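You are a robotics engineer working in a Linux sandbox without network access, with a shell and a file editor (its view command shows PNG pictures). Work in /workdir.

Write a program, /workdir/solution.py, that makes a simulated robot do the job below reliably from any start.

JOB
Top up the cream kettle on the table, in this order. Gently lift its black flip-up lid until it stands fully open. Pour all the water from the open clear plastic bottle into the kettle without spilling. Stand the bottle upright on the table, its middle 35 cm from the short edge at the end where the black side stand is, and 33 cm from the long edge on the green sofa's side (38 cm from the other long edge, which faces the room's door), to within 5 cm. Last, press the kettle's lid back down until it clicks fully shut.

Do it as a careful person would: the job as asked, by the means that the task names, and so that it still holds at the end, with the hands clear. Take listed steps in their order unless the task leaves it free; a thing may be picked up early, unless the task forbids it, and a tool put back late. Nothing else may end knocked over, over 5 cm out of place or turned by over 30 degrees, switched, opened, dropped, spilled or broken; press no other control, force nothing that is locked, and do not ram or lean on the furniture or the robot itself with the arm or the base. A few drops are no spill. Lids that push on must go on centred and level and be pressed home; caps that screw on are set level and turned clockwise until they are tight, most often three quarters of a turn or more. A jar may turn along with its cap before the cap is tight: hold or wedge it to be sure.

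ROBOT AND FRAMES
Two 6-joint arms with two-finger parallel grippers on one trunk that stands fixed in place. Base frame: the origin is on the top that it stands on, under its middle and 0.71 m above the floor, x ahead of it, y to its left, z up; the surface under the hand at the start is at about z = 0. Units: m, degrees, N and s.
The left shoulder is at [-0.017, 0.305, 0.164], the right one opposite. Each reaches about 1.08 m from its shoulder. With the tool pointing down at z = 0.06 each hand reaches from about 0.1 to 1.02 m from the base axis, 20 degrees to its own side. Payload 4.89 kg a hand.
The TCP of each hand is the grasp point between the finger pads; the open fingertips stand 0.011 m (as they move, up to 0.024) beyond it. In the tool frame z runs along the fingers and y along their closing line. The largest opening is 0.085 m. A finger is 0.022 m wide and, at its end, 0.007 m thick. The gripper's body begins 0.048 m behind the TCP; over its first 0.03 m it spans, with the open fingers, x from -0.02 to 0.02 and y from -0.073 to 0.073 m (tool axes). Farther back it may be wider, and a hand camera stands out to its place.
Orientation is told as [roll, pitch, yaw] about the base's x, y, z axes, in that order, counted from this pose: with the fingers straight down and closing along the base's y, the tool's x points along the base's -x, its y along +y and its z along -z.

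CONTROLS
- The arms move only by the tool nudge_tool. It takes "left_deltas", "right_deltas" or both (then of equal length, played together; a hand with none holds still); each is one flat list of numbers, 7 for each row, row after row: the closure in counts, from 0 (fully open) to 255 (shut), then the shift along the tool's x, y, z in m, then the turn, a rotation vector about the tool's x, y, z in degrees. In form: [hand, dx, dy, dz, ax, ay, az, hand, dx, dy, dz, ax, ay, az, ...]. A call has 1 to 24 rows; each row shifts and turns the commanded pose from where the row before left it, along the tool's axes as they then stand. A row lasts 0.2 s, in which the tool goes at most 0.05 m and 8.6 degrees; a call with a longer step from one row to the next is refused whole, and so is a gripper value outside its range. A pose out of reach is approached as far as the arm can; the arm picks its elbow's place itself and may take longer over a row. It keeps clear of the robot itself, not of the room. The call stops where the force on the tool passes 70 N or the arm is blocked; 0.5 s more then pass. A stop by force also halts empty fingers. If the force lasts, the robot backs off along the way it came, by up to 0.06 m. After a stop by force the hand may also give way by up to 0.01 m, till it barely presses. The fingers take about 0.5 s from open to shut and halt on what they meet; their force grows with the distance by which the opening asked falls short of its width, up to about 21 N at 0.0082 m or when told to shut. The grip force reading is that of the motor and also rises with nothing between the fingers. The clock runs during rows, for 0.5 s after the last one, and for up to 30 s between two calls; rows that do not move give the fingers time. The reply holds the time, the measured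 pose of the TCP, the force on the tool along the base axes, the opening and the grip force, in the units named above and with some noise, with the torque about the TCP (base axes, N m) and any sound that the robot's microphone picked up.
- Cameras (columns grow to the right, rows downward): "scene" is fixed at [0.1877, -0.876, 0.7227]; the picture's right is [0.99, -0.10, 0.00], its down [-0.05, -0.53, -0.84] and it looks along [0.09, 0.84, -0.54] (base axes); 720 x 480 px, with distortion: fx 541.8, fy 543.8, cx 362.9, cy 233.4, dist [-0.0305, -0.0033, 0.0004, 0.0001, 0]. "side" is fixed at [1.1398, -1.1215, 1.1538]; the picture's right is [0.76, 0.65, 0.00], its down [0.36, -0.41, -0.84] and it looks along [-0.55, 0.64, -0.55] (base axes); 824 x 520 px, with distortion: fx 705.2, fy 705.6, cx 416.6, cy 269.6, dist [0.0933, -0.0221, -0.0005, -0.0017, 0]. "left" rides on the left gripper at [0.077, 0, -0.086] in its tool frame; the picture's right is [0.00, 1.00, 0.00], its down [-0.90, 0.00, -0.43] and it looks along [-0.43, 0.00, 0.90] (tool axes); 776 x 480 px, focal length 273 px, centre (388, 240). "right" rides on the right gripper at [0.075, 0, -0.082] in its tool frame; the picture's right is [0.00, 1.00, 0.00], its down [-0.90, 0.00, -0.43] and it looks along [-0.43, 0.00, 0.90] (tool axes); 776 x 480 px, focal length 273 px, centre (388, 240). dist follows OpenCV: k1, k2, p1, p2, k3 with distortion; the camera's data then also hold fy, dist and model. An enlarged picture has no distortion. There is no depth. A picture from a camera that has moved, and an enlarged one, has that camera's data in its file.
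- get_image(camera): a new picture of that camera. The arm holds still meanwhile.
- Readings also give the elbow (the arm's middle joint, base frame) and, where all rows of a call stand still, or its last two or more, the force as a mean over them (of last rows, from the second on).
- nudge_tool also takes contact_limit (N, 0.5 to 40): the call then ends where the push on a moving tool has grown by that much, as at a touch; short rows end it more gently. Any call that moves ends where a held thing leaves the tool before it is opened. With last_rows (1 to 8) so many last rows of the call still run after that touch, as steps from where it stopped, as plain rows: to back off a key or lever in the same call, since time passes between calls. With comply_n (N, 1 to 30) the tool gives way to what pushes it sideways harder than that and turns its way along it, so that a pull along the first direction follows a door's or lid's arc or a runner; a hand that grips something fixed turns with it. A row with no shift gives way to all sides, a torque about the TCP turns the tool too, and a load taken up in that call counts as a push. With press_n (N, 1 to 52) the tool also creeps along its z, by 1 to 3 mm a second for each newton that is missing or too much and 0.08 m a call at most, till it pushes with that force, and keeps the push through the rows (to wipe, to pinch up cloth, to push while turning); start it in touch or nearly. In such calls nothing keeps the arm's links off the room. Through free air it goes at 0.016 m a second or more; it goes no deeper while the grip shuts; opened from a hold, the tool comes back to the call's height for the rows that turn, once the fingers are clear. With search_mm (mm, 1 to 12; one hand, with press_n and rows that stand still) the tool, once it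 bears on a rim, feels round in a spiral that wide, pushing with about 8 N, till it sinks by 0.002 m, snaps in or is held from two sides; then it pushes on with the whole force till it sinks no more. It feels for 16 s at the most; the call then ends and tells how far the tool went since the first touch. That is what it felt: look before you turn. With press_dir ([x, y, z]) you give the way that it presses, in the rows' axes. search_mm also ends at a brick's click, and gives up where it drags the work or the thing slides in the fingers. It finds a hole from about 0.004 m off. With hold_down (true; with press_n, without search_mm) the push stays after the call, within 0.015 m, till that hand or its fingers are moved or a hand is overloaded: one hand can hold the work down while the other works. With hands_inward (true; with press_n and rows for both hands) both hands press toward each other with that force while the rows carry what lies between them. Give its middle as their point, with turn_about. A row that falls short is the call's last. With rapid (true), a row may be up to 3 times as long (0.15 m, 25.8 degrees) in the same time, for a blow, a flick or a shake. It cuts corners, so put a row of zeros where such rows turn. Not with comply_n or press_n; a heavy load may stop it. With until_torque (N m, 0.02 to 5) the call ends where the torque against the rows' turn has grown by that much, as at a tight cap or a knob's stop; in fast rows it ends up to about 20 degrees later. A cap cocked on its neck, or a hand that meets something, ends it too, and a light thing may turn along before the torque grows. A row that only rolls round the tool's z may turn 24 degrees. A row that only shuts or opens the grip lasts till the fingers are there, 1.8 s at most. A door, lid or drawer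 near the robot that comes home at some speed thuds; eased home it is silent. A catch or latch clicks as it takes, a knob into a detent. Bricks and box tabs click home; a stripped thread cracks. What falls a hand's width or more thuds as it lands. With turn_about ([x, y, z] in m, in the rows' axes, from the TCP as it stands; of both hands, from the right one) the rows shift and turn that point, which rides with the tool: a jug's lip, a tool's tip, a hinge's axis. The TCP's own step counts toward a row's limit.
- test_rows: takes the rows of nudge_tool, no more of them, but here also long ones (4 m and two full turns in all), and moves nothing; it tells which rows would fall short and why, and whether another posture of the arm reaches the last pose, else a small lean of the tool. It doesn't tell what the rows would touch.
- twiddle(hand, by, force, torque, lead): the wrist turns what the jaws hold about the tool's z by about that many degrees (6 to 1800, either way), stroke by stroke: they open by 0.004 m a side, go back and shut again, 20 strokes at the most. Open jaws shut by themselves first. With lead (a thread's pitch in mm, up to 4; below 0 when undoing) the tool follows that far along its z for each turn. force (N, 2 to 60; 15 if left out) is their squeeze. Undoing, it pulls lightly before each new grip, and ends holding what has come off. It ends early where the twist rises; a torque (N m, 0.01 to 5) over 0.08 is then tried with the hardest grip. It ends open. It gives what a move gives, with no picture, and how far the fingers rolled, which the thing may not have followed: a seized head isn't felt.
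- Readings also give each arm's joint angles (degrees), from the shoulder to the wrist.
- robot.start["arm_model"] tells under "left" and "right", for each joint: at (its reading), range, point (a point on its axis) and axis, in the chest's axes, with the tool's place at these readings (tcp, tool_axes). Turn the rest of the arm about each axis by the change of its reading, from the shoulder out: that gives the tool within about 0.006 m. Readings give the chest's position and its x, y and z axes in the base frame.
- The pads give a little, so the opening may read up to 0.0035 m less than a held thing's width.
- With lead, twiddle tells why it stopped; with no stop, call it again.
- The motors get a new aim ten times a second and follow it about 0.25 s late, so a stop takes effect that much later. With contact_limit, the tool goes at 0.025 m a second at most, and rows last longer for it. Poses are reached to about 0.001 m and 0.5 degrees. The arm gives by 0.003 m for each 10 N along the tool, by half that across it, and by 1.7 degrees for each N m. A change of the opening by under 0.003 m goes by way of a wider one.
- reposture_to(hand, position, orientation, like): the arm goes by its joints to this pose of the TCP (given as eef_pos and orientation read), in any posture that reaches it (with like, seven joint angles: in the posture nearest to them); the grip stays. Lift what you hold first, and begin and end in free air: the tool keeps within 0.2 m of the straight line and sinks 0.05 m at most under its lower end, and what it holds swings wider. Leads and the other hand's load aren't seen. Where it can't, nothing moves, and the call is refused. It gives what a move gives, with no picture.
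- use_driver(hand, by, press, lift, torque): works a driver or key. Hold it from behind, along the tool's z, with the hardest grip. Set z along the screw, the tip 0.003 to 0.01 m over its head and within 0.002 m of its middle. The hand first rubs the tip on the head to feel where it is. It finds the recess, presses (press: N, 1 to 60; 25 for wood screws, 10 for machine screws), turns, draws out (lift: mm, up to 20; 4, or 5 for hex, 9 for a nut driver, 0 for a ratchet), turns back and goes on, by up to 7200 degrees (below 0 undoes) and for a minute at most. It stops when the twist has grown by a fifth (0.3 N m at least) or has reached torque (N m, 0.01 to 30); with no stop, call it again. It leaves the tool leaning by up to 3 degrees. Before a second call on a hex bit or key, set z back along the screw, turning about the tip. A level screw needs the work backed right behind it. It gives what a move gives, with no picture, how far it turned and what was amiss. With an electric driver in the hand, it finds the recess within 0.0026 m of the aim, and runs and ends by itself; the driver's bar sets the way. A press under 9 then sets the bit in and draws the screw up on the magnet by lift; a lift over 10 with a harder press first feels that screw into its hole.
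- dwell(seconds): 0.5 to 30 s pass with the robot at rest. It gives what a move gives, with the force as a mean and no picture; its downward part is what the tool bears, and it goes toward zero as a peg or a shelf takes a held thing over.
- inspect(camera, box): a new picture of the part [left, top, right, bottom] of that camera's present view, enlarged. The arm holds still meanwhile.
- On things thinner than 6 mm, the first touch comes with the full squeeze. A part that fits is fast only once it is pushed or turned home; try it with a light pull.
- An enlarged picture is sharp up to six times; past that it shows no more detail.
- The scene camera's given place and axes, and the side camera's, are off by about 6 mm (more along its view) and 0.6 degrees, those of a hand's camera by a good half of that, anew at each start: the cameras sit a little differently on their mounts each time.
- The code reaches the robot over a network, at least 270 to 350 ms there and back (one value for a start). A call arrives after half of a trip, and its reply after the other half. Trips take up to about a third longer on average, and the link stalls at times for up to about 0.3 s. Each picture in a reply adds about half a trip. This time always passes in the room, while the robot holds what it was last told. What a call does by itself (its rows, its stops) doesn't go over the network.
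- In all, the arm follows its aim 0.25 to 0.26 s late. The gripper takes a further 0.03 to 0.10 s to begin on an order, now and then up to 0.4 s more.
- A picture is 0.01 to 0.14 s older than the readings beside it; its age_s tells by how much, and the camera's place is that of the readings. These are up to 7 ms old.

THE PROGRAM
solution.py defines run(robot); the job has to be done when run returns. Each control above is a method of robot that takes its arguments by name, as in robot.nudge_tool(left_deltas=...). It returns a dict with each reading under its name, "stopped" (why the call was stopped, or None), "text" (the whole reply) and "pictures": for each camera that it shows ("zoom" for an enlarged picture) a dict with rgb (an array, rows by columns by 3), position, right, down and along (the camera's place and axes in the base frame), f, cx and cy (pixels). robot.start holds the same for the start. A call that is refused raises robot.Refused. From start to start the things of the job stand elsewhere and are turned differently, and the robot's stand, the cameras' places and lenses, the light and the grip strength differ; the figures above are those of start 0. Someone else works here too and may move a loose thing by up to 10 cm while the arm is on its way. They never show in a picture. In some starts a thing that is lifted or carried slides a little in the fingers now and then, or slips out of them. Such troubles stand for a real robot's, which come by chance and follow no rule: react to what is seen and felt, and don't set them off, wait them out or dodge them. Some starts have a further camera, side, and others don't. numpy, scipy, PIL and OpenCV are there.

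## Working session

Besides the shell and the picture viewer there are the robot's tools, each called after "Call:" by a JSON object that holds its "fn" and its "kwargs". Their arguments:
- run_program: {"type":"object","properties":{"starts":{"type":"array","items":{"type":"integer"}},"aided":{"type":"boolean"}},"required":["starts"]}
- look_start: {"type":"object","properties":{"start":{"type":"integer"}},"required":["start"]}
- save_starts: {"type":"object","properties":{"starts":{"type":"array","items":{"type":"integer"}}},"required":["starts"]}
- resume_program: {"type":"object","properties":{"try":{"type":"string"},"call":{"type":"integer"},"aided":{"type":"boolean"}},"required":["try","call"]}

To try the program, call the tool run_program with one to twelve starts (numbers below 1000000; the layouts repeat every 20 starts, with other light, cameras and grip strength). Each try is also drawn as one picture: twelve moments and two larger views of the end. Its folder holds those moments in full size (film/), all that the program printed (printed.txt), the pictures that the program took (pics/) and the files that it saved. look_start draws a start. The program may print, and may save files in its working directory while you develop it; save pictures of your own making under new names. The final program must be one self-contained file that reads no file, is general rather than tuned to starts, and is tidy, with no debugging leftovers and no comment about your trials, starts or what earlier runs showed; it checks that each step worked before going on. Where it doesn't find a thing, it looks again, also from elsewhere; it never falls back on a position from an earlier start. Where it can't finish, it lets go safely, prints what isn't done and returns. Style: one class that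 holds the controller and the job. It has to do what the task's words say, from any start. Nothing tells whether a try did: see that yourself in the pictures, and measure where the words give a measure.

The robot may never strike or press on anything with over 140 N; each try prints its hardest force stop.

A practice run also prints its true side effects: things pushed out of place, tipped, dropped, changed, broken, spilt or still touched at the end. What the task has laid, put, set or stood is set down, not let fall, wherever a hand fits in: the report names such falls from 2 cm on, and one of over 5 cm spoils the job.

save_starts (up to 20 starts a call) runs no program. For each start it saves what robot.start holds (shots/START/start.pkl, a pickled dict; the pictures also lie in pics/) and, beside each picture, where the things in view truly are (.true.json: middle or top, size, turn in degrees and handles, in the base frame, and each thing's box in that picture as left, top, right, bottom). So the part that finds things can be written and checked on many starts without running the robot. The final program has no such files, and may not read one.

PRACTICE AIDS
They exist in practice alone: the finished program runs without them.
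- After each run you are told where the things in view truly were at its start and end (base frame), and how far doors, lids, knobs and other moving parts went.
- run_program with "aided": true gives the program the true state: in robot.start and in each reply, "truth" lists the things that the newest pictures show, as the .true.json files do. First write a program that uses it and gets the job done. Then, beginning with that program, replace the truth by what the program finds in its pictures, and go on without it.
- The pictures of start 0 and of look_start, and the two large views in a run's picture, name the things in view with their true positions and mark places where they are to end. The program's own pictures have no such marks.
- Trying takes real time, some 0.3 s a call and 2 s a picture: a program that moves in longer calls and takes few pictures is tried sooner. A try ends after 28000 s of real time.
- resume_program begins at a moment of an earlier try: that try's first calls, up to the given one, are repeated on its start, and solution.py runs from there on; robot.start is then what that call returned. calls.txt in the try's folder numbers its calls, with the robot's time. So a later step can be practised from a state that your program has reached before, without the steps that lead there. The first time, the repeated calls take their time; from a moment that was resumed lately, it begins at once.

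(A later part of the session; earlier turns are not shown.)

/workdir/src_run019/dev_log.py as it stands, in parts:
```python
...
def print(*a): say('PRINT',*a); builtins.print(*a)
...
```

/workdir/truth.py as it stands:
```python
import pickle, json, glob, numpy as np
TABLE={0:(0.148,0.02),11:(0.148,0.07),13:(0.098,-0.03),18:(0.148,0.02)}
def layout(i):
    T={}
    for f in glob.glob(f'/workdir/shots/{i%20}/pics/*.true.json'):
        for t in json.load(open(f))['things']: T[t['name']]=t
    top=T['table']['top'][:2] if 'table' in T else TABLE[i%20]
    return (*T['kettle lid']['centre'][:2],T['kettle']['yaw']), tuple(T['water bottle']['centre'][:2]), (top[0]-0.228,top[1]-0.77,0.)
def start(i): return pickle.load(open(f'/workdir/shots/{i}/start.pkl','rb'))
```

Call:
{"fn": "run_program", "kwargs": {"starts": [220,221,222,223,224,225,226,227,228,229,230,231]}}

```text
start 220: the program ran to its end; ended at 325 s after 119 calls; force stops 0; side effects: none; picture: runs/020_start220/film.png
truly, at the start (base frame, m): kettle lid middle [0.173, 0.017, 0.199], turned to -0.0 degrees (shut 0.0, open 82.0); water bottle middle [0.421, -0.324, 0.107], turned -52.0 degrees; kettle middle [0.188, -0.006, 0.098], turned -58.0 degrees
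truly, at the end (base frame, m): kettle lid middle [0.173, 0.017, 0.199], turned to -0.0 degrees (shut 0.0, open 82.0); water bottle middle [0.254, -0.396, 0.107], turned -53.0 degrees; kettle middle [0.188, -0.007, 0.098], turned -58.0 degrees
truly, parts that move: kettle lid turns from 0 (shut) to 82 (open) degrees: -0 at the start, -0 to 82 on the way, -0 at the end; kettle switch turns from 0 (shut) to 14 (open) degrees: -0 at the start, -0 to -0 on the way, 0 at the end
Done: the water is in the kettle, the bottle stands at its place and the lid is shut.

start 221: the program ran to its end; ended at 285 s after 109 calls; force stops 0; side effects: none; picture: runs/020_start221/film.png
truly, at the start (base frame, m): kettle lid middle [0.255, -0.073, 0.199], turned to -0.0 degrees (shut 0.0, open 82.0); water bottle middle [0.512, -0.226, 0.107], turned 0.0 degrees; kettle middle [0.276, -0.055, 0.098], turned 42.0 degrees; table top [0.098, 0.02, 0.0], turned 90.0 degrees
truly, at the end (base frame, m): kettle lid middle [0.256, -0.073, 0.199], turned to -0.0 degrees (shut 0.0, open 82.0); water bottle middle [0.21, -0.402, 0.107], turned 22.0 degrees; kettle middle [0.277, -0.054, 0.098], turned 43.0 degrees; table top [0.098, 0.02, 0.0], turned 90.0 degrees
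truly, parts that move: kettle lid turns from 0 (shut) to 82 (open) degrees: -0 at the start, -0 to 82 on the way, -0 at the end; kettle switch turns from 0 (shut) to 14 (open) degrees: -0 at the start, -0 to -0 on the way, 0 at the end
Done: the water is in the kettle, the bottle stands at its place and the lid is shut.

start 222: the program ran to its end; ended at 304 s after 111 calls; force stops 0; side effects: none; picture: runs/020_start222/film.png
truly, at the start (base frame, m): kettle lid middle [0.118, 0.125, 0.199], turned to -0.0 degrees (shut 0.0, open 82.0); water bottle middle [0.383, -0.026, 0.107], turned -95.0 degrees; kettle middle [0.144, 0.136, 0.098], turned 23.0 degrees; table top [0.149, 0.22, 0.0], turned 90.0 degrees
truly, at the end (base frame, m): kettle lid middle [0.118, 0.126, 0.199], turned to -0.0 degrees (shut 0.0, open 82.0); water bottle middle [0.254, -0.199, 0.107], turned -99.0 degrees; kettle middle [0.144, 0.136, 0.098], turned 23.0 degrees; table top [0.149, 0.22, 0.0], turned 90.0 degrees
truly, parts that move: kettle lid turns from 0 (shut) to 82 (open) degrees: -0 at the start, -0 to 82 on the way, -0 at the end; kettle switch turns from 0 (shut) to 14 (open) degrees: 0 at the start, 0 to 0 on the way, 0 at the end
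Done: the water is in the kettle, the bottle stands at its place and the lid is shut.

start 223: the program ran to its end; ended at 273 s after 106 calls; force stops 0; side effects: none; picture: runs/020_start223/film.png
truly, at the start (base frame, m): kettle lid middle [0.184, -0.188, 0.199], turned to -0.0 degrees (shut 0.0, open 82.0); water bottle middle [0.393, -0.289, 0.107], turned 49.0 degrees; kettle middle [0.195, -0.162, 0.098], turned 69.0 degrees; table top [0.149, 0.02, 0.0], turned 90.0 degrees
truly, at the end (base frame, m): kettle lid middle [0.184, -0.187, 0.199], turned to -0.0 degrees (shut 0.0, open 82.0); water bottle middle [0.257, -0.394, 0.107], turned 32.0 degrees; kettle middle [0.194, -0.161, 0.098], turned 70.0 degrees; table top [0.149, 0.02, 0.0], turned 90.0 degrees
truly, parts that move: kettle lid turns from 0 (shut) to 82 (open) degrees: -0 at the start, -0 to 82 on the way, -0 at the end; kettle switch turns from 0 (shut) to 14 (open) degrees: -0 at the start, -0 to -0 on the way, 0 at the end
Done: the water is in the kettle, the bottle stands at its place and the lid is shut.

start 224: the program ran to its end; ended at 282 s after 111 calls; force stops 0; side effects: none; picture: runs/020_start224/film.png
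truly, at the start (base frame, m): kettle lid middle [0.199, -0.016, 0.199], turned to -0.0 degrees (shut 0.0, open 82.0); water bottle middle [0.434, 0.018, 0.107], turned -173.0 degrees; kettle middle [0.224, -0.004, 0.098], turned 27.0 degrees; table top [0.149, 0.22, 0.0], turned 90.0 degrees
truly, at the end (base frame, m): kettle lid middle [0.199, -0.016, 0.199], turned to -0.0 degrees (shut 0.0, open 82.0); water bottle middle [0.257, -0.2, 0.107], turned -174.0 degrees; kettle middle [0.224, -0.004, 0.098], turned 27.0 degrees; table top [0.149, 0.22, 0.0], turned 90.0 degrees
truly, parts that move: kettle lid turns from 0 (shut) to 82 (open) degrees: -0 at the start, -0 to 82 on the way, -0 at the end; kettle switch turns from 0 (shut) to 14 (open) degrees: -0 at the start, -0 to -0 on the way, 0 at the end
Done: the water is in the kettle, the bottle stands at its place and the lid is shut.

start 225: the program ran to its end; ended at 284 s after 108 calls; force stops 0; side effects: none; picture: runs/020_start225/film.png
truly, at the start (base frame, m): kettle lid middle [0.224, -0.122, 0.199], turned to -0.0 degrees (shut 0.0, open 82.0); water bottle middle [0.576, -0.37, 0.107], turned -166.0 degrees; kettle middle [0.209, -0.099, 0.098], turned 124.0 degrees; table top [0.148, 0.02, 0.0], turned 90.0 degrees
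truly, at the end (base frame, m): kettle lid middle [0.223, -0.122, 0.199], turned to -0.0 degrees (shut 0.0, open 82.0); water bottle middle [0.258, -0.394, 0.107], turned -129.0 degrees; kettle middle [0.208, -0.098, 0.098], turned 123.0 degrees; table top [0.148, 0.02, 0.0], turned 90.0 degrees
truly, parts that move: kettle lid turns from 0 (shut) to 82 (open) degrees: -0 at the start, -0 to 82 on the way, -0 at the end; kettle switch turns from 0 (shut) to 14 (open) degrees: -0 at the start, -0 to -0 on the way, 0 at the end
Done: the water is in the kettle, the bottle stands at its place and the lid is shut.

start 226: the program ran to its end; ended at 338 s after 122 calls; force stops 0; side effects: none; picture: runs/020_start226/film.png
truly, at the start (base frame, m): kettle lid middle [0.191, -0.161, 0.199], turned to -0.0 degrees (shut 0.0, open 82.0); water bottle middle [0.562, -0.136, 0.107], turned -111.0 degrees; kettle middle [0.218, -0.152, 0.098], turned 20.0 degrees; table top [0.149, -0.03, 0.0], turned 90.0 degrees
truly, at the end (base frame, m): kettle lid middle [0.192, -0.161, 0.199], turned to -0.0 degrees (shut 0.0, open 82.0); water bottle middle [0.255, -0.446, 0.107], turned -12.0 degrees; kettle middle [0.219, -0.152, 0.098], turned 19.0 degrees; table top [0.149, -0.03, 0.0], turned 90.0 degrees
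truly, parts that move: kettle lid turns from 0 (shut) to 82 (open) degrees: -0 at the start, -0 to 82 on the way, -0 at the end; kettle switch turns from 0 (shut) to 14 (open) degrees: -0 at the start, -0 to -0 on the way, 0 at the end
Done: the water is in the kettle, the bottle stands at its place and the lid is shut.

start 227: the program ran to its end; ended at 283 s after 108 calls; force stops 0; side effects: none; picture: runs/020_start227/film.png
truly, at the start (base frame, m): kettle lid middle [0.175, -0.157, 0.199], turned to -0.0 degrees (shut 0.0, open 82.0); water bottle middle [0.435, -0.074, 0.107], turned -20.0 degrees; kettle middle [0.173, -0.129, 0.098], turned 95.0 degrees; table top [0.148, 0.02, 0.0], turned 90.0 degrees
truly, at the end (base frame, m): kettle lid middle [0.175, -0.156, 0.199], turned to -0.0 degrees (shut 0.0, open 82.0); water bottle middle [0.252, -0.395, 0.107], turned -18.0 degrees; kettle middle [0.173, -0.128, 0.098], turned 95.0 degrees; table top [0.148, 0.02, 0.0], turned 90.0 degrees
truly, parts that move: kettle lid turns from 0 (shut) to 82 (open) degrees: -0 at the start, -0 to 82 on the way, -0 at the end; kettle switch turns from 0 (shut) to 14 (open) degrees: -0 at the start, -0 to -0 on the way, 0 at the end
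Done: the water is in the kettle, the bottle stands at its place and the lid is shut.

start 228: the program ran to its end; ended at 300 s after 109 calls; force stops 0; side effects: none; picture: runs/020_start228/film.png
truly, at the start (base frame, m): kettle lid middle [0.26, -0.175, 0.199], turned to -0.0 degrees (shut 0.0, open 82.0); water bottle middle [0.457, -0.457, 0.107], turned -39.0 degrees; kettle middle [0.232, -0.176, 0.098], turned -176.0 degrees; table top [0.149, -0.03, 0.0], turned 90.0 degrees
truly, at the end (base frame, m): kettle lid middle [0.259, -0.175, 0.199], turned to -0.0 degrees (shut 0.0, open 82.0); water bottle middle [0.253, -0.447, 0.107], turned -31.0 degrees; kettle middle [0.231, -0.177, 0.098], turned -176.0 degrees; table top [0.149, -0.03, 0.0], turned 90.0 degrees
truly, parts that move: kettle lid turns from 0 (shut) to 82 (open) degrees: -0 at the start, -0 to 82 on the way, -0 at the end; kettle switch turns from 0 (shut) to 14 (open) degrees: -0 at the start, -0 to -0 on the way, 0 at the end
Done: the water is in the kettle, the bottle stands at its place and the lid is shut.

start 229: the program ran to its end; ended at 322 s after 116 calls; force stops 0; side effects: none; picture: runs/020_start229/film.png
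truly, at the start (base frame, m): kettle lid middle [0.226, -0.046, 0.199], turned to -0.0 degrees (shut 0.0, open 82.0); water bottle middle [0.493, -0.141, 0.107], turned -168.0 degrees; kettle middle [0.252, -0.058, 0.098], turned -24.0 degrees
truly, at the end (base frame, m): kettle lid middle [0.227, -0.046, 0.199], turned to -0.0 degrees (shut 0.0, open 82.0); water bottle middle [0.252, -0.449, 0.107], turned -135.0 degrees; kettle middle [0.252, -0.058, 0.098], turned -24.0 degrees; table top [0.149, -0.03, 0.0], turned 90.0 degrees
truly, parts that move: kettle lid turns from 0 (shut) to 82 (open) degrees: -0 at the start, -0 to 82 on the way, -0 at the end; kettle switch turns from 0 (shut) to 14 (open) degrees: -0 at the start, -0 to -0 on the way, 0 at the end
Done: the water is in the kettle, the bottle stands at its place and the lid is shut.

start 230: the program ran to its end; ended at 282 s after 109 calls; force stops 0; side effects: none; picture: runs/020_start230/film.png
truly, at the start (base frame, m): kettle lid middle [0.224, 0.05, 0.199], turned to -0.0 degrees (shut 0.0, open 82.0); water bottle middle [0.475, -0.174, 0.107], turned -88.0 degrees; kettle middle [0.24, 0.073, 0.098], turned 55.0 degrees; kettle switch middle [0.333, 0.036, 0.022], turned to -0.0 degrees (shut 0.0, open 14.0)
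truly, at the end (base frame, m): kettle lid middle [0.225, 0.052, 0.199], turned to -0.0 degrees (shut 0.0, open 82.0); water bottle middle [0.254, -0.339, 0.107], turned -74.0 degrees; kettle middle [0.24, 0.075, 0.098], turned 57.0 degrees
truly, parts that move: kettle lid turns from 0 (shut) to 82 (open) degrees: -0 at the start, -0 to 82 on the way, -0 at the end; kettle switch turns from 0 (shut) to 14 (open) degrees: -0 at the start, -0 to -0 on the way, 0 at the end
Done: the water is in the kettle, the bottle stands at its place and the lid is shut.

start 231: the program ran to its end; ended at 313 s after 118 calls; force stops 0; side effects: none; picture: runs/020_start231/film.png
truly, at the start (base frame, m): kettle lid middle [0.204, 0.031, 0.199], turned to -0.0 degrees (shut 0.0, open 82.0); water bottle middle [0.499, -0.125, 0.107], turned 99.0 degrees; kettle middle [0.229, 0.018, 0.098], turned -26.0 degrees
truly, at the end (base frame, m): kettle lid middle [0.204, 0.031, 0.199], turned to -0.0 degrees (shut 0.0, open 82.0); water bottle middle [0.253, -0.348, 0.107], turned 135.0 degrees; kettle middle [0.229, 0.018, 0.098], turned -26.0 degrees
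truly, parts that move: kettle lid turns from 0 (shut) to 82 (open) degrees: -0 at the start, -0 to 82 on the way, -0 at the end; kettle switch turns from 0 (shut) to 14 (open) degrees: -0 at the start, -0 to -0 on the way, 0 at the end
Done: the water is in the kettle, the bottle stands at its place and the lid is shut.
```

View /workdir/runs/020_start226/film.png

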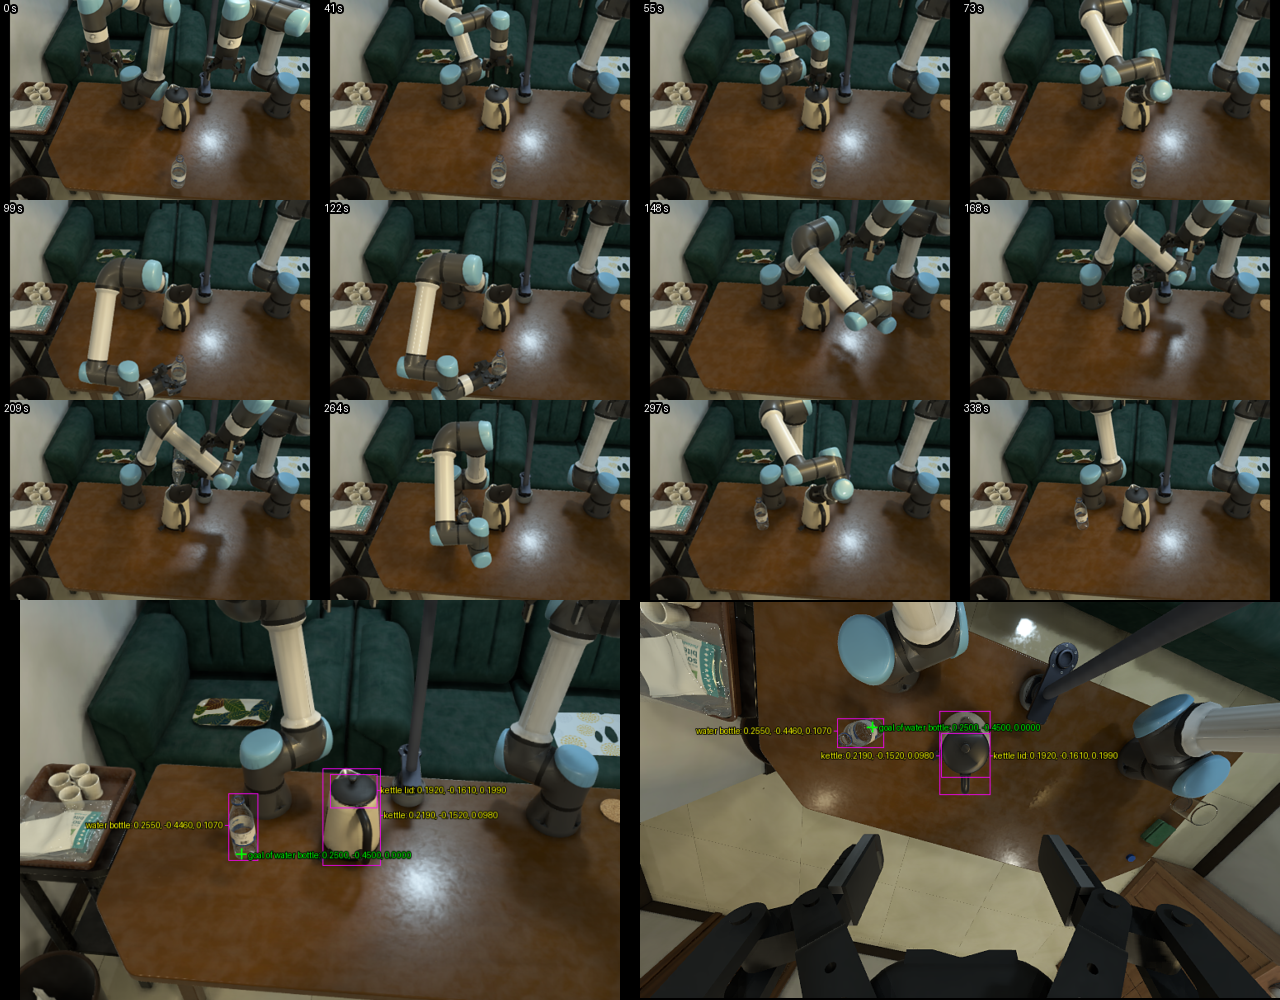

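Call:
{"fn": "run_program", "kwargs": {"starts": [232,233,234,235,236,237,238,239,48207,130515,604923,777786]}}

```text
start 232: the program ran to its end; ended at 320 s after 124 calls; force stops 0; side effects: none; picture: runs/021_start232/film.png
truly, at the start (base frame, m): kettle lid middle [0.255, 0.259, 0.199], turned to -0.0 degrees (shut 0.0, open 82.0); water bottle middle [0.506, -0.598, 0.107], turned -138.0 degrees; kettle middle [0.262, 0.232, 0.098], turned -74.0 degrees; table top [0.148, -0.08, 0.0], turned 90.0 degrees
truly, at the end (base frame, m): kettle lid middle [0.255, 0.259, 0.199], turned to -0.0 degrees (shut 0.0, open 82.0); water bottle middle [0.253, -0.493, 0.107], turned -135.0 degrees; kettle middle [0.262, 0.232, 0.098], turned -74.0 degrees; table top [0.148, -0.08, 0.0], turned 90.0 degrees
truly, parts that move: kettle lid turns from 0 (shut) to 82 (open) degrees: -0 at the start, -0 to 82 on the way, -0 at the end; kettle switch turns from 0 (shut) to 14 (open) degrees: 0 at the start, 0 to 0 on the way, 0 at the end
Done: the water is in the kettle, the bottle stands at its place and the lid is shut.

start 233: the program ran to its end; ended at 306 s after 112 calls; force stops 0; side effects: none; picture: runs/021_start233/film.png
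truly, at the start (base frame, m): kettle lid middle [0.149, -0.01, 0.199], turned to -0.0 degrees (shut 0.0, open 82.0); water bottle middle [0.526, -0.409, 0.107], turned 151.0 degrees; kettle middle [0.126, -0.026, 0.098], turned -144.0 degrees
truly, at the end (base frame, m): kettle lid middle [0.149, -0.01, 0.199], turned to -0.0 degrees (shut 0.0, open 82.0); water bottle middle [0.21, -0.45, 0.107], turned -170.0 degrees; kettle middle [0.126, -0.026, 0.098], turned -144.0 degrees
truly, parts that move: kettle lid turns from 0 (shut) to 82 (open) degrees: -0 at the start, -0 to 82 on the way, -0 at the end; kettle switch turns from 0 (shut) to 14 (open) degrees: 0 at the start, 0 to 0 on the way, 0 at the end
Done: the water is in the kettle, the bottle stands at its place and the lid is shut.

start 234: the program ran to its end; ended at 293 s after 111 calls; force stops 0; side effects: none; picture: runs/021_start234/film.png
truly, at the start (base frame, m): kettle lid middle [0.44, 0.066, 0.199], turned to -0.0 degrees (shut 0.0, open 82.0); water bottle middle [0.519, -0.288, 0.107], turned 170.0 degrees; kettle middle [0.437, 0.094, 0.098], turned 97.0 degrees; table top [0.149, -0.03, 0.0], turned 90.0 degrees
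truly, at the end (base frame, m): kettle lid middle [0.439, 0.066, 0.199], turned to -0.0 degrees (shut 0.0, open 82.0); water bottle middle [0.256, -0.448, 0.107], turned -167.0 degrees; kettle middle [0.436, 0.094, 0.098], turned 97.0 degrees; table top [0.149, -0.03, 0.0], turned 90.0 degrees
truly, parts that move: kettle lid turns from 0 (shut) to 82 (open) degrees: -0 at the start, -0 to 81.9 on the way, -0 at the end; kettle switch turns from 0 (shut) to 14 (open) degrees: 0 at the start, 0 to 0 on the way, 0 at the end
Done: the water is in the kettle, the bottle stands at its place and the lid is shut.

start 235: the program ran to its end; ended at 317 s after 114 calls; force stops 0; side effects: none; picture: runs/021_start235/film.png
truly, at the start (base frame, m): kettle lid middle [0.2, -0.173, 0.199], turned to -0.0 degrees (shut 0.0, open 82.0); water bottle middle [0.443, -0.082, 0.107], turned -122.0 degrees; kettle middle [0.172, -0.17, 0.098], turned 175.0 degrees; table top [0.148, 0.07, 0.0], turned 90.0 degrees
truly, at the end (base frame, m): kettle lid middle [0.199, -0.173, 0.199], turned to -0.0 degrees (shut 0.0, open 82.0); water bottle middle [0.254, -0.349, 0.107], turned -120.0 degrees; kettle middle [0.171, -0.17, 0.098], turned 175.0 degrees; table top [0.148, 0.07, 0.0], turned 90.0 degrees
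truly, parts that move: kettle lid turns from 0 (shut) to 82 (open) degrees: -0 at the start, -0 to 82 on the way, -0 at the end; kettle switch turns from 0 (shut) to 14 (open) degrees: -0 at the start, -0 to -0 on the way, 0 at the end
Done: the water is in the kettle, the bottle stands at its place and the lid is shut.

start 236: the program ran to its end; ended at 292 s after 107 calls; force stops 0; side effects: none; picture: runs/021_start236/film.png
truly, at the start (base frame, m): kettle lid middle [0.318, -0.058, 0.199], turned to -0.0 degrees (shut 0.0, open 82.0); water bottle middle [0.301, -0.334, 0.107], turned 19.0 degrees; kettle middle [0.295, -0.074, 0.098], turned -143.0 degrees; table top [0.148, 0.02, 0.0], turned 90.0 degrees
truly, at the end (base frame, m): kettle lid middle [0.317, -0.058, 0.199], turned to -0.0 degrees (shut 0.0, open 82.0); water bottle middle [0.259, -0.397, 0.107], turned 18.0 degrees; kettle middle [0.294, -0.074, 0.098], turned -143.0 degrees; table top [0.148, 0.02, 0.0], turned 90.0 degrees
truly, parts that move: kettle lid turns from 0 (shut) to 82 (open) degrees: -0 at the start, -0 to 82 on the way, -0 at the end; kettle switch turns from 0 (shut) to 14 (open) degrees: -0 at the start, -0 to -0 on the way, 0 at the end
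Done: the water is in the kettle, the bottle stands at its place and the lid is shut.

start 237: the program ran to its end; ended at 331 s after 119 calls; force stops 0; side effects: none; picture: runs/021_start237/film.png
truly, at the start (base frame, m): kettle lid middle [0.254, -0.032, 0.199], turned to -0.0 degrees (shut 0.0, open 82.0); water bottle middle [0.574, -0.089, 0.107], turned 170.0 degrees; kettle middle [0.248, -0.06, 0.098], turned -100.0 degrees
truly, at the end (base frame, m): kettle lid middle [0.254, -0.033, 0.199], turned to -0.0 degrees (shut 0.0, open 82.0); water bottle middle [0.258, -0.401, 0.107], turned -138.0 degrees; kettle middle [0.249, -0.06, 0.098], turned -100.0 degrees; table top [0.148, 0.02, 0.0], turned 90.0 degrees
truly, parts that move: kettle lid turns from 0 (shut) to 82 (open) degrees: -0 at the start, -0 to 82 on the way, -0 at the end; kettle switch turns from 0 (shut) to 14 (open) degrees: -0 at the start, -0 to -0 on the way, 0 at the end
Done: the water is in the kettle, the bottle stands at its place and the lid is shut.

start 238: the program ran to its end; ended at 286 s after 107 calls; force stops 0; side effects: none; picture: runs/021_start238/film.png
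truly, at the start (base frame, m): kettle lid middle [0.305, -0.032, 0.199], turned to -0.0 degrees (shut 0.0, open 82.0); water bottle middle [0.599, -0.204, 0.107], turned 0.0 degrees; kettle middle [0.285, -0.051, 0.098], turned -135.0 degrees; table top [0.148, 0.02, 0.0], turned 90.0 degrees
truly, at the end (base frame, m): kettle lid middle [0.304, -0.032, 0.199], turned to -0.0 degrees (shut 0.0, open 82.0); water bottle middle [0.259, -0.388, 0.107], turned 45.0 degrees; kettle middle [0.284, -0.051, 0.098], turned -135.0 degrees; table top [0.148, 0.02, 0.0], turned 90.0 degrees
truly, parts that move: kettle lid turns from 0 (shut) to 82 (open) degrees: -0 at the start, -0 to 82 on the way, -0 at the end; kettle switch turns from 0 (shut) to 14 (open) degrees: -0 at the start, -0 to -0 on the way, 0 at the end
Done: the water is in the kettle, the bottle stands at its place and the lid is shut.

start 239: the program ran to its end; ended at 279 s after 107 calls; force stops 0; side effects: none; picture: runs/021_start239/film.png
truly, at the start (base frame, m): kettle lid middle [0.272, -0.09, 0.199], turned to -0.0 degrees (shut 0.0, open 82.0); water bottle middle [0.371, -0.38, 0.107], turned -104.0 degrees; kettle middle [0.286, -0.065, 0.098], turned 61.0 degrees; table top [0.148, 0.02, 0.0], turned 90.0 degrees
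truly, at the end (base frame, m): kettle lid middle [0.273, -0.088, 0.199], turned to -0.0 degrees (shut 0.0, open 82.0); water bottle middle [0.255, -0.389, 0.107], turned -105.0 degrees; kettle middle [0.286, -0.063, 0.098], turned 63.0 degrees; table top [0.148, 0.02, 0.0], turned 90.0 degrees
truly, parts that move: kettle lid turns from 0 (shut) to 82 (open) degrees: -0 at the start, -0 to 82 on the way, -0 at the end; kettle switch turns from 0 (shut) to 14 (open) degrees: -0 at the start, -0 to -0 on the way, 0 at the end
Done: the water is in the kettle, the bottle stands at its place and the lid is shut.

start 48207: the program ran to its end; ended at 281 s after 107 calls; force stops 0; side effects: none; picture: runs/021_start48207/film.png
truly, at the start (base frame, m): kettle lid middle [0.175, -0.157, 0.199], turned to -0.0 degrees (shut 0.0, open 82.0); water bottle middle [0.435, -0.074, 0.107], turned -20.0 degrees; kettle middle [0.173, -0.129, 0.098], turned 95.0 degrees; table top [0.149, 0.02, 0.0], turned 90.0 degrees; kettle switch middle [0.267, -0.096, 0.022], turned to -0.0 degrees (shut 0.0, open 14.0)
truly, at the end (base frame, m): kettle lid middle [0.175, -0.157, 0.199], turned to -0.0 degrees (shut 0.0, open 82.0); water bottle middle [0.251, -0.395, 0.107], turned 54.0 degrees; kettle middle [0.173, -0.129, 0.098], turned 95.0 degrees; table top [0.149, 0.02, 0.0], turned 90.0 degrees
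truly, parts that move: kettle lid turns from 0 (shut) to 82 (open) degrees: -0 at the start, -0 to 82 on the way, -0 at the end; kettle switch turns from 0 (shut) to 14 (open) degrees: -0 at the start, -0 to -0 on the way, 0 at the end
Done: the water is in the kettle, the bottle stands at its place and the lid is shut.

start 130515: the program ran to its end; ended at 306 s after 112 calls; force stops 0; side effects: none; picture: runs/021_start130515/film.png
truly, at the start (base frame, m): kettle lid middle [0.2, -0.173, 0.199], turned to -0.0 degrees (shut 0.0, open 82.0); water bottle middle [0.443, -0.082, 0.107], turned -122.0 degrees; kettle middle [0.172, -0.17, 0.098], turned 175.0 degrees; table top [0.148, 0.07, 0.0], turned 90.0 degrees
truly, at the end (base frame, m): kettle lid middle [0.199, -0.173, 0.199], turned to -0.0 degrees (shut 0.0, open 82.0); water bottle middle [0.256, -0.351, 0.107], turned -129.0 degrees; kettle middle [0.171, -0.17, 0.098], turned 174.0 degrees; table top [0.148, 0.07, 0.0], turned 90.0 degrees
truly, parts that move: kettle lid turns from 0 (shut) to 82 (open) degrees: -0 at the start, -0 to 82 on the way, -0 at the end; kettle switch turns from 0 (shut) to 14 (open) degrees: -0 at the start, -0 to -0 on the way, 0 at the end
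Done: the water is in the kettle, the bottle stands at its place and the lid is shut.

start 604923: the program ran to its end; ended at 278 s after 105 calls; force stops 0; side effects: none; picture: runs/021_start604923/film.png
truly, at the start (base frame, m): kettle lid middle [0.184, -0.188, 0.199], turned to -0.0 degrees (shut 0.0, open 82.0); water bottle middle [0.393, -0.289, 0.107], turned 49.0 degrees; kettle middle [0.195, -0.162, 0.098], turned 69.0 degrees
truly, at the end (base frame, m): kettle lid middle [0.184, -0.188, 0.199], turned to -0.0 degrees (shut 0.0, open 82.0); water bottle middle [0.252, -0.394, 0.107], turned 33.0 degrees; kettle middle [0.195, -0.162, 0.098], turned 69.0 degrees; table top [0.149, 0.02, 0.0], turned 90.0 degrees
truly, parts that move: kettle lid turns from 0 (shut) to 82 (open) degrees: -0 at the start, -0 to 82 on the way, -0 at the end; kettle switch turns from 0 (shut) to 14 (open) degrees: -0 at the start, -0 to -0 on the way, 0 at the end
Done: the water is in the kettle, the bottle stands at its place and the lid is shut.

start 777786: the program ran to its end; ended at 336 s after 122 calls; force stops 0; side effects: none; picture: runs/021_start777786/film.png
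truly, at the start (base frame, m): kettle lid middle [0.191, -0.161, 0.199], turned to -0.0 degrees (shut 0.0, open 82.0); water bottle middle [0.562, -0.136, 0.107], turned -111.0 degrees; kettle middle [0.218, -0.152, 0.098], turned 20.0 degrees; table top [0.149, -0.03, 0.0], turned 90.0 degrees
truly, at the end (base frame, m): kettle lid middle [0.191, -0.161, 0.199], turned to -0.0 degrees (shut 0.0, open 82.0); water bottle middle [0.25, -0.443, 0.107], turned 0.0 degrees; kettle middle [0.218, -0.152, 0.098], turned 20.0 degrees; table top [0.149, -0.03, 0.0], turned 90.0 degrees
truly, parts that move: kettle lid turns from 0 (shut) to 82 (open) degrees: -0 at the start, -0 to 82 on the way, -0 at the end; kettle switch turns from 0 (shut) to 14 (open) degrees: -0 at the start, -0 to -0 on the way, 0 at the end
Done: the water is in the kettle, the bottle stands at its place and the lid is shut.
```

```bash
cd /workdir
cmp solution.py runs/021_start777786/solution.py && cmp solution.py runs/020_start220/solution.py && echo "solution.py is the file that was tried"
grep -n "open(\|pickle\|truth\|Dev\b\|TODO\|^class \|^import\|^from" solution.py; awk 'length>120' solution.py | wc -l
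cat runs/02[01]_*/printed.txt | sort | uniq -c
python - <<'E'
import numpy as np
from truth import *
end={220:(.254,-.396),221:(.21,-.402),222:(.254,-.199),223:(.257,-.394),224:(.257,-.2),225:(.258,-.394),226:(.255,-.446),227:(.252,-.395),228:(.253,-.447),229:(.252,-.449),230:(.254,-.339),231:(.253,-.348),232:(.253,-.493),233:(.21,-.45),234:(.256,-.448),235:(.254,-.349),236:(.259,-.397),237:(.258,-.401),238:(.259,-.388),239:(.255,-.389),48207:(.251,-.395),130515:(.256,-.351),604923:(.252,-.394),777786:(.25,-.443)}
d={n:round(1e3*np.linalg.norm(np.array(p)-(np.array(layout(n%20)[2][:2])+(.33,.35)))) for n,p in end.items()}
print(d,min(d.values()),max(d.values()))
E
```

```text
solution.py is the file that was tried
7:from itertools import product
9:import cv2
10:import numpy as np
11:from scipy.spatial.distance import cdist
12:from scipy.spatial.transform import Rotation
627:class KettleJob:
0
     24 Done: the water is in the kettle, the bottle stands at its place and the lid is shut.
{220: 6, 221: 10, 222: 4, 223: 8, 224: 7, 225: 10, 226: 6, 227: 5, 228: 4, 229: 1, 230: 12, 231: 4, 232: 8, 233: 10, 234: 5, 235: 4, 236: 9, 237: 7, 238: 15, 239: 12, 48207: 5, 130515: 6, 604923: 6, 777786: 7} 1 15
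```

View /workdir/runs/021_start238/film.png

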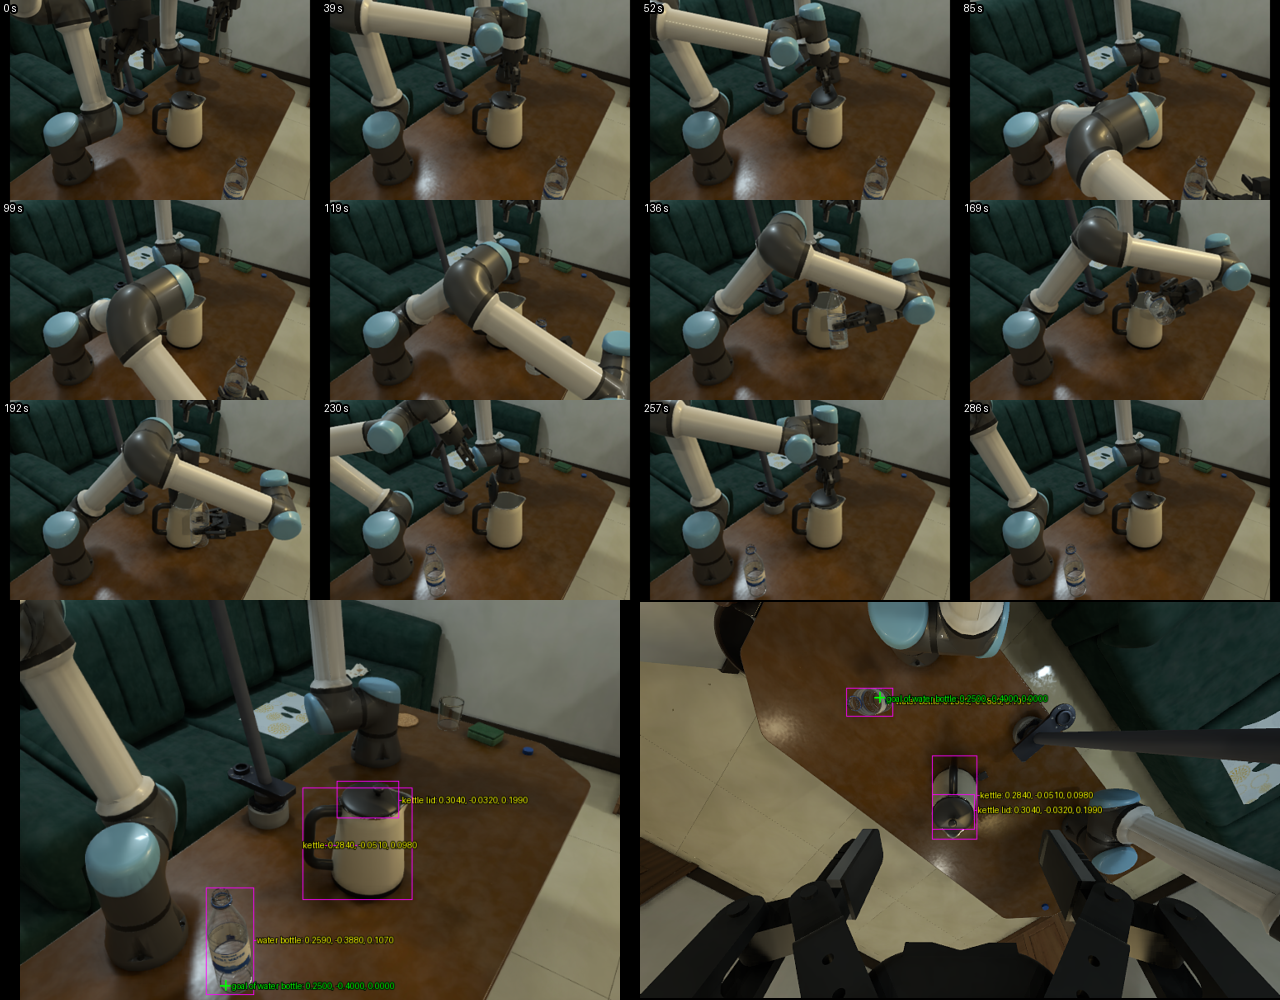

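```bash
cd /workdir && ls -l solution.py && python3 -c "import ast;t=ast.parse(open('solution.py').read());print('classes',[n.name for n in t.body if isinstance(n,ast.ClassDef)],'run' in [n.name for n in t.body if isinstance(n,ast.FunctionDef)])" && ls runs | tail -26 && for d in runs/020_* runs/021_*; do echo "$d: $(tail -n 1 $d/printed.txt)"; done; find runs/020* runs/021* -maxdepth 1 -name '*.py' | head -3 | while read f; do cmp solution.py $f && echo same $f; done; grep -nE "open\(|np\.load|imread|imwrite|pickle|truth" solution.py
```

```text
-rw-r--r-- 1 agent agent 75366 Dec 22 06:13 solution.py
classes ['KettleJob'] True
018_start14
018_start2
020_start220
020_start221
020_start222
020_start223
020_start224
020_start225
020_start226
020_start227
020_start228
020_start229
020_start230
020_start231
021_start130515
021_start232
021_start233
021_start234
021_start235
021_start236
021_start237
021_start238
021_start239
021_start48207
021_start604923
021_start777786
runs/020_start220: Done: the water is in the kettle, the bottle stands at its place and the lid is shut.
runs/020_start221: Done: the water is in the kettle, the bottle stands at its place and the lid is shut.
runs/020_start222: Done: the water is in the kettle, the bottle stands at its place and the lid is shut.
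runs/020_start223: Done: the water is in the kettle, the bottle stands at its place and the lid is shut.
runs/020_start224: Done: the water is in the kettle, the bottle stands at its place and the lid is shut.
runs/020_start225: Done: the water is in the kettle, the bottle stands at its place and the lid is shut.
runs/020_start226: Done: the water is in the kettle, the bottle stands at its place and the lid is shut.
runs/020_start227: Done: the water is in the kettle, the bottle stands at its place and the lid is shut.
runs/020_start228: Done: the water is in the kettle, the bottle stands at its place and the lid is shut.
runs/020_start229: Done: the water is in the kettle, the bottle stands at its place and the lid is shut.
runs/020_start230: Done: the water is in the kettle, the bottle stands at its place and the lid is shut.
runs/020_start231: Done: the water is in the kettle, the bottle stands at its place and the lid is shut.
runs/021_start130515: Done: the water is in the kettle, the bottle stands at its place and the lid is shut.
runs/021_start232: Done: the water is in the kettle, the bottle stands at its place and the lid is shut.
runs/021_start233: Done: the water is in the kettle, the bottle stands at its place and the lid is shut.
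runs/021_start234: Done: the water is in the kettle, the bottle stands at its place and the lid is shut.
runs/021_start235: Done: the water is in the kettle, the bottle stands at its place and the lid is shut.
runs/021_start236: Done: the water is in the kettle, the bottle stands at its place and the lid is shut.
runs/021_start237: Done: the water is in the kettle, the bottle stands at its place and the lid is shut.
runs/021_start238: Done: the water is in the kettle, the bottle stands at its place and the lid is shut.
runs/021_start239: Done: the water is in the kettle, the bottle stands at its place and the lid is shut.
runs/021_start48207: Done: the water is in the kettle, the bottle stands at its place and the lid is shut.
runs/021_start604923: Done: the water is in the kettle, the bottle stands at its place and the lid is shut.
runs/021_start777786: Done: the water is in the kettle, the bottle stands at its place and the lid is shut.
same runs/020_start220/solution.py
same runs/020_start221/solution.py
same runs/020_start222/solution.py
```

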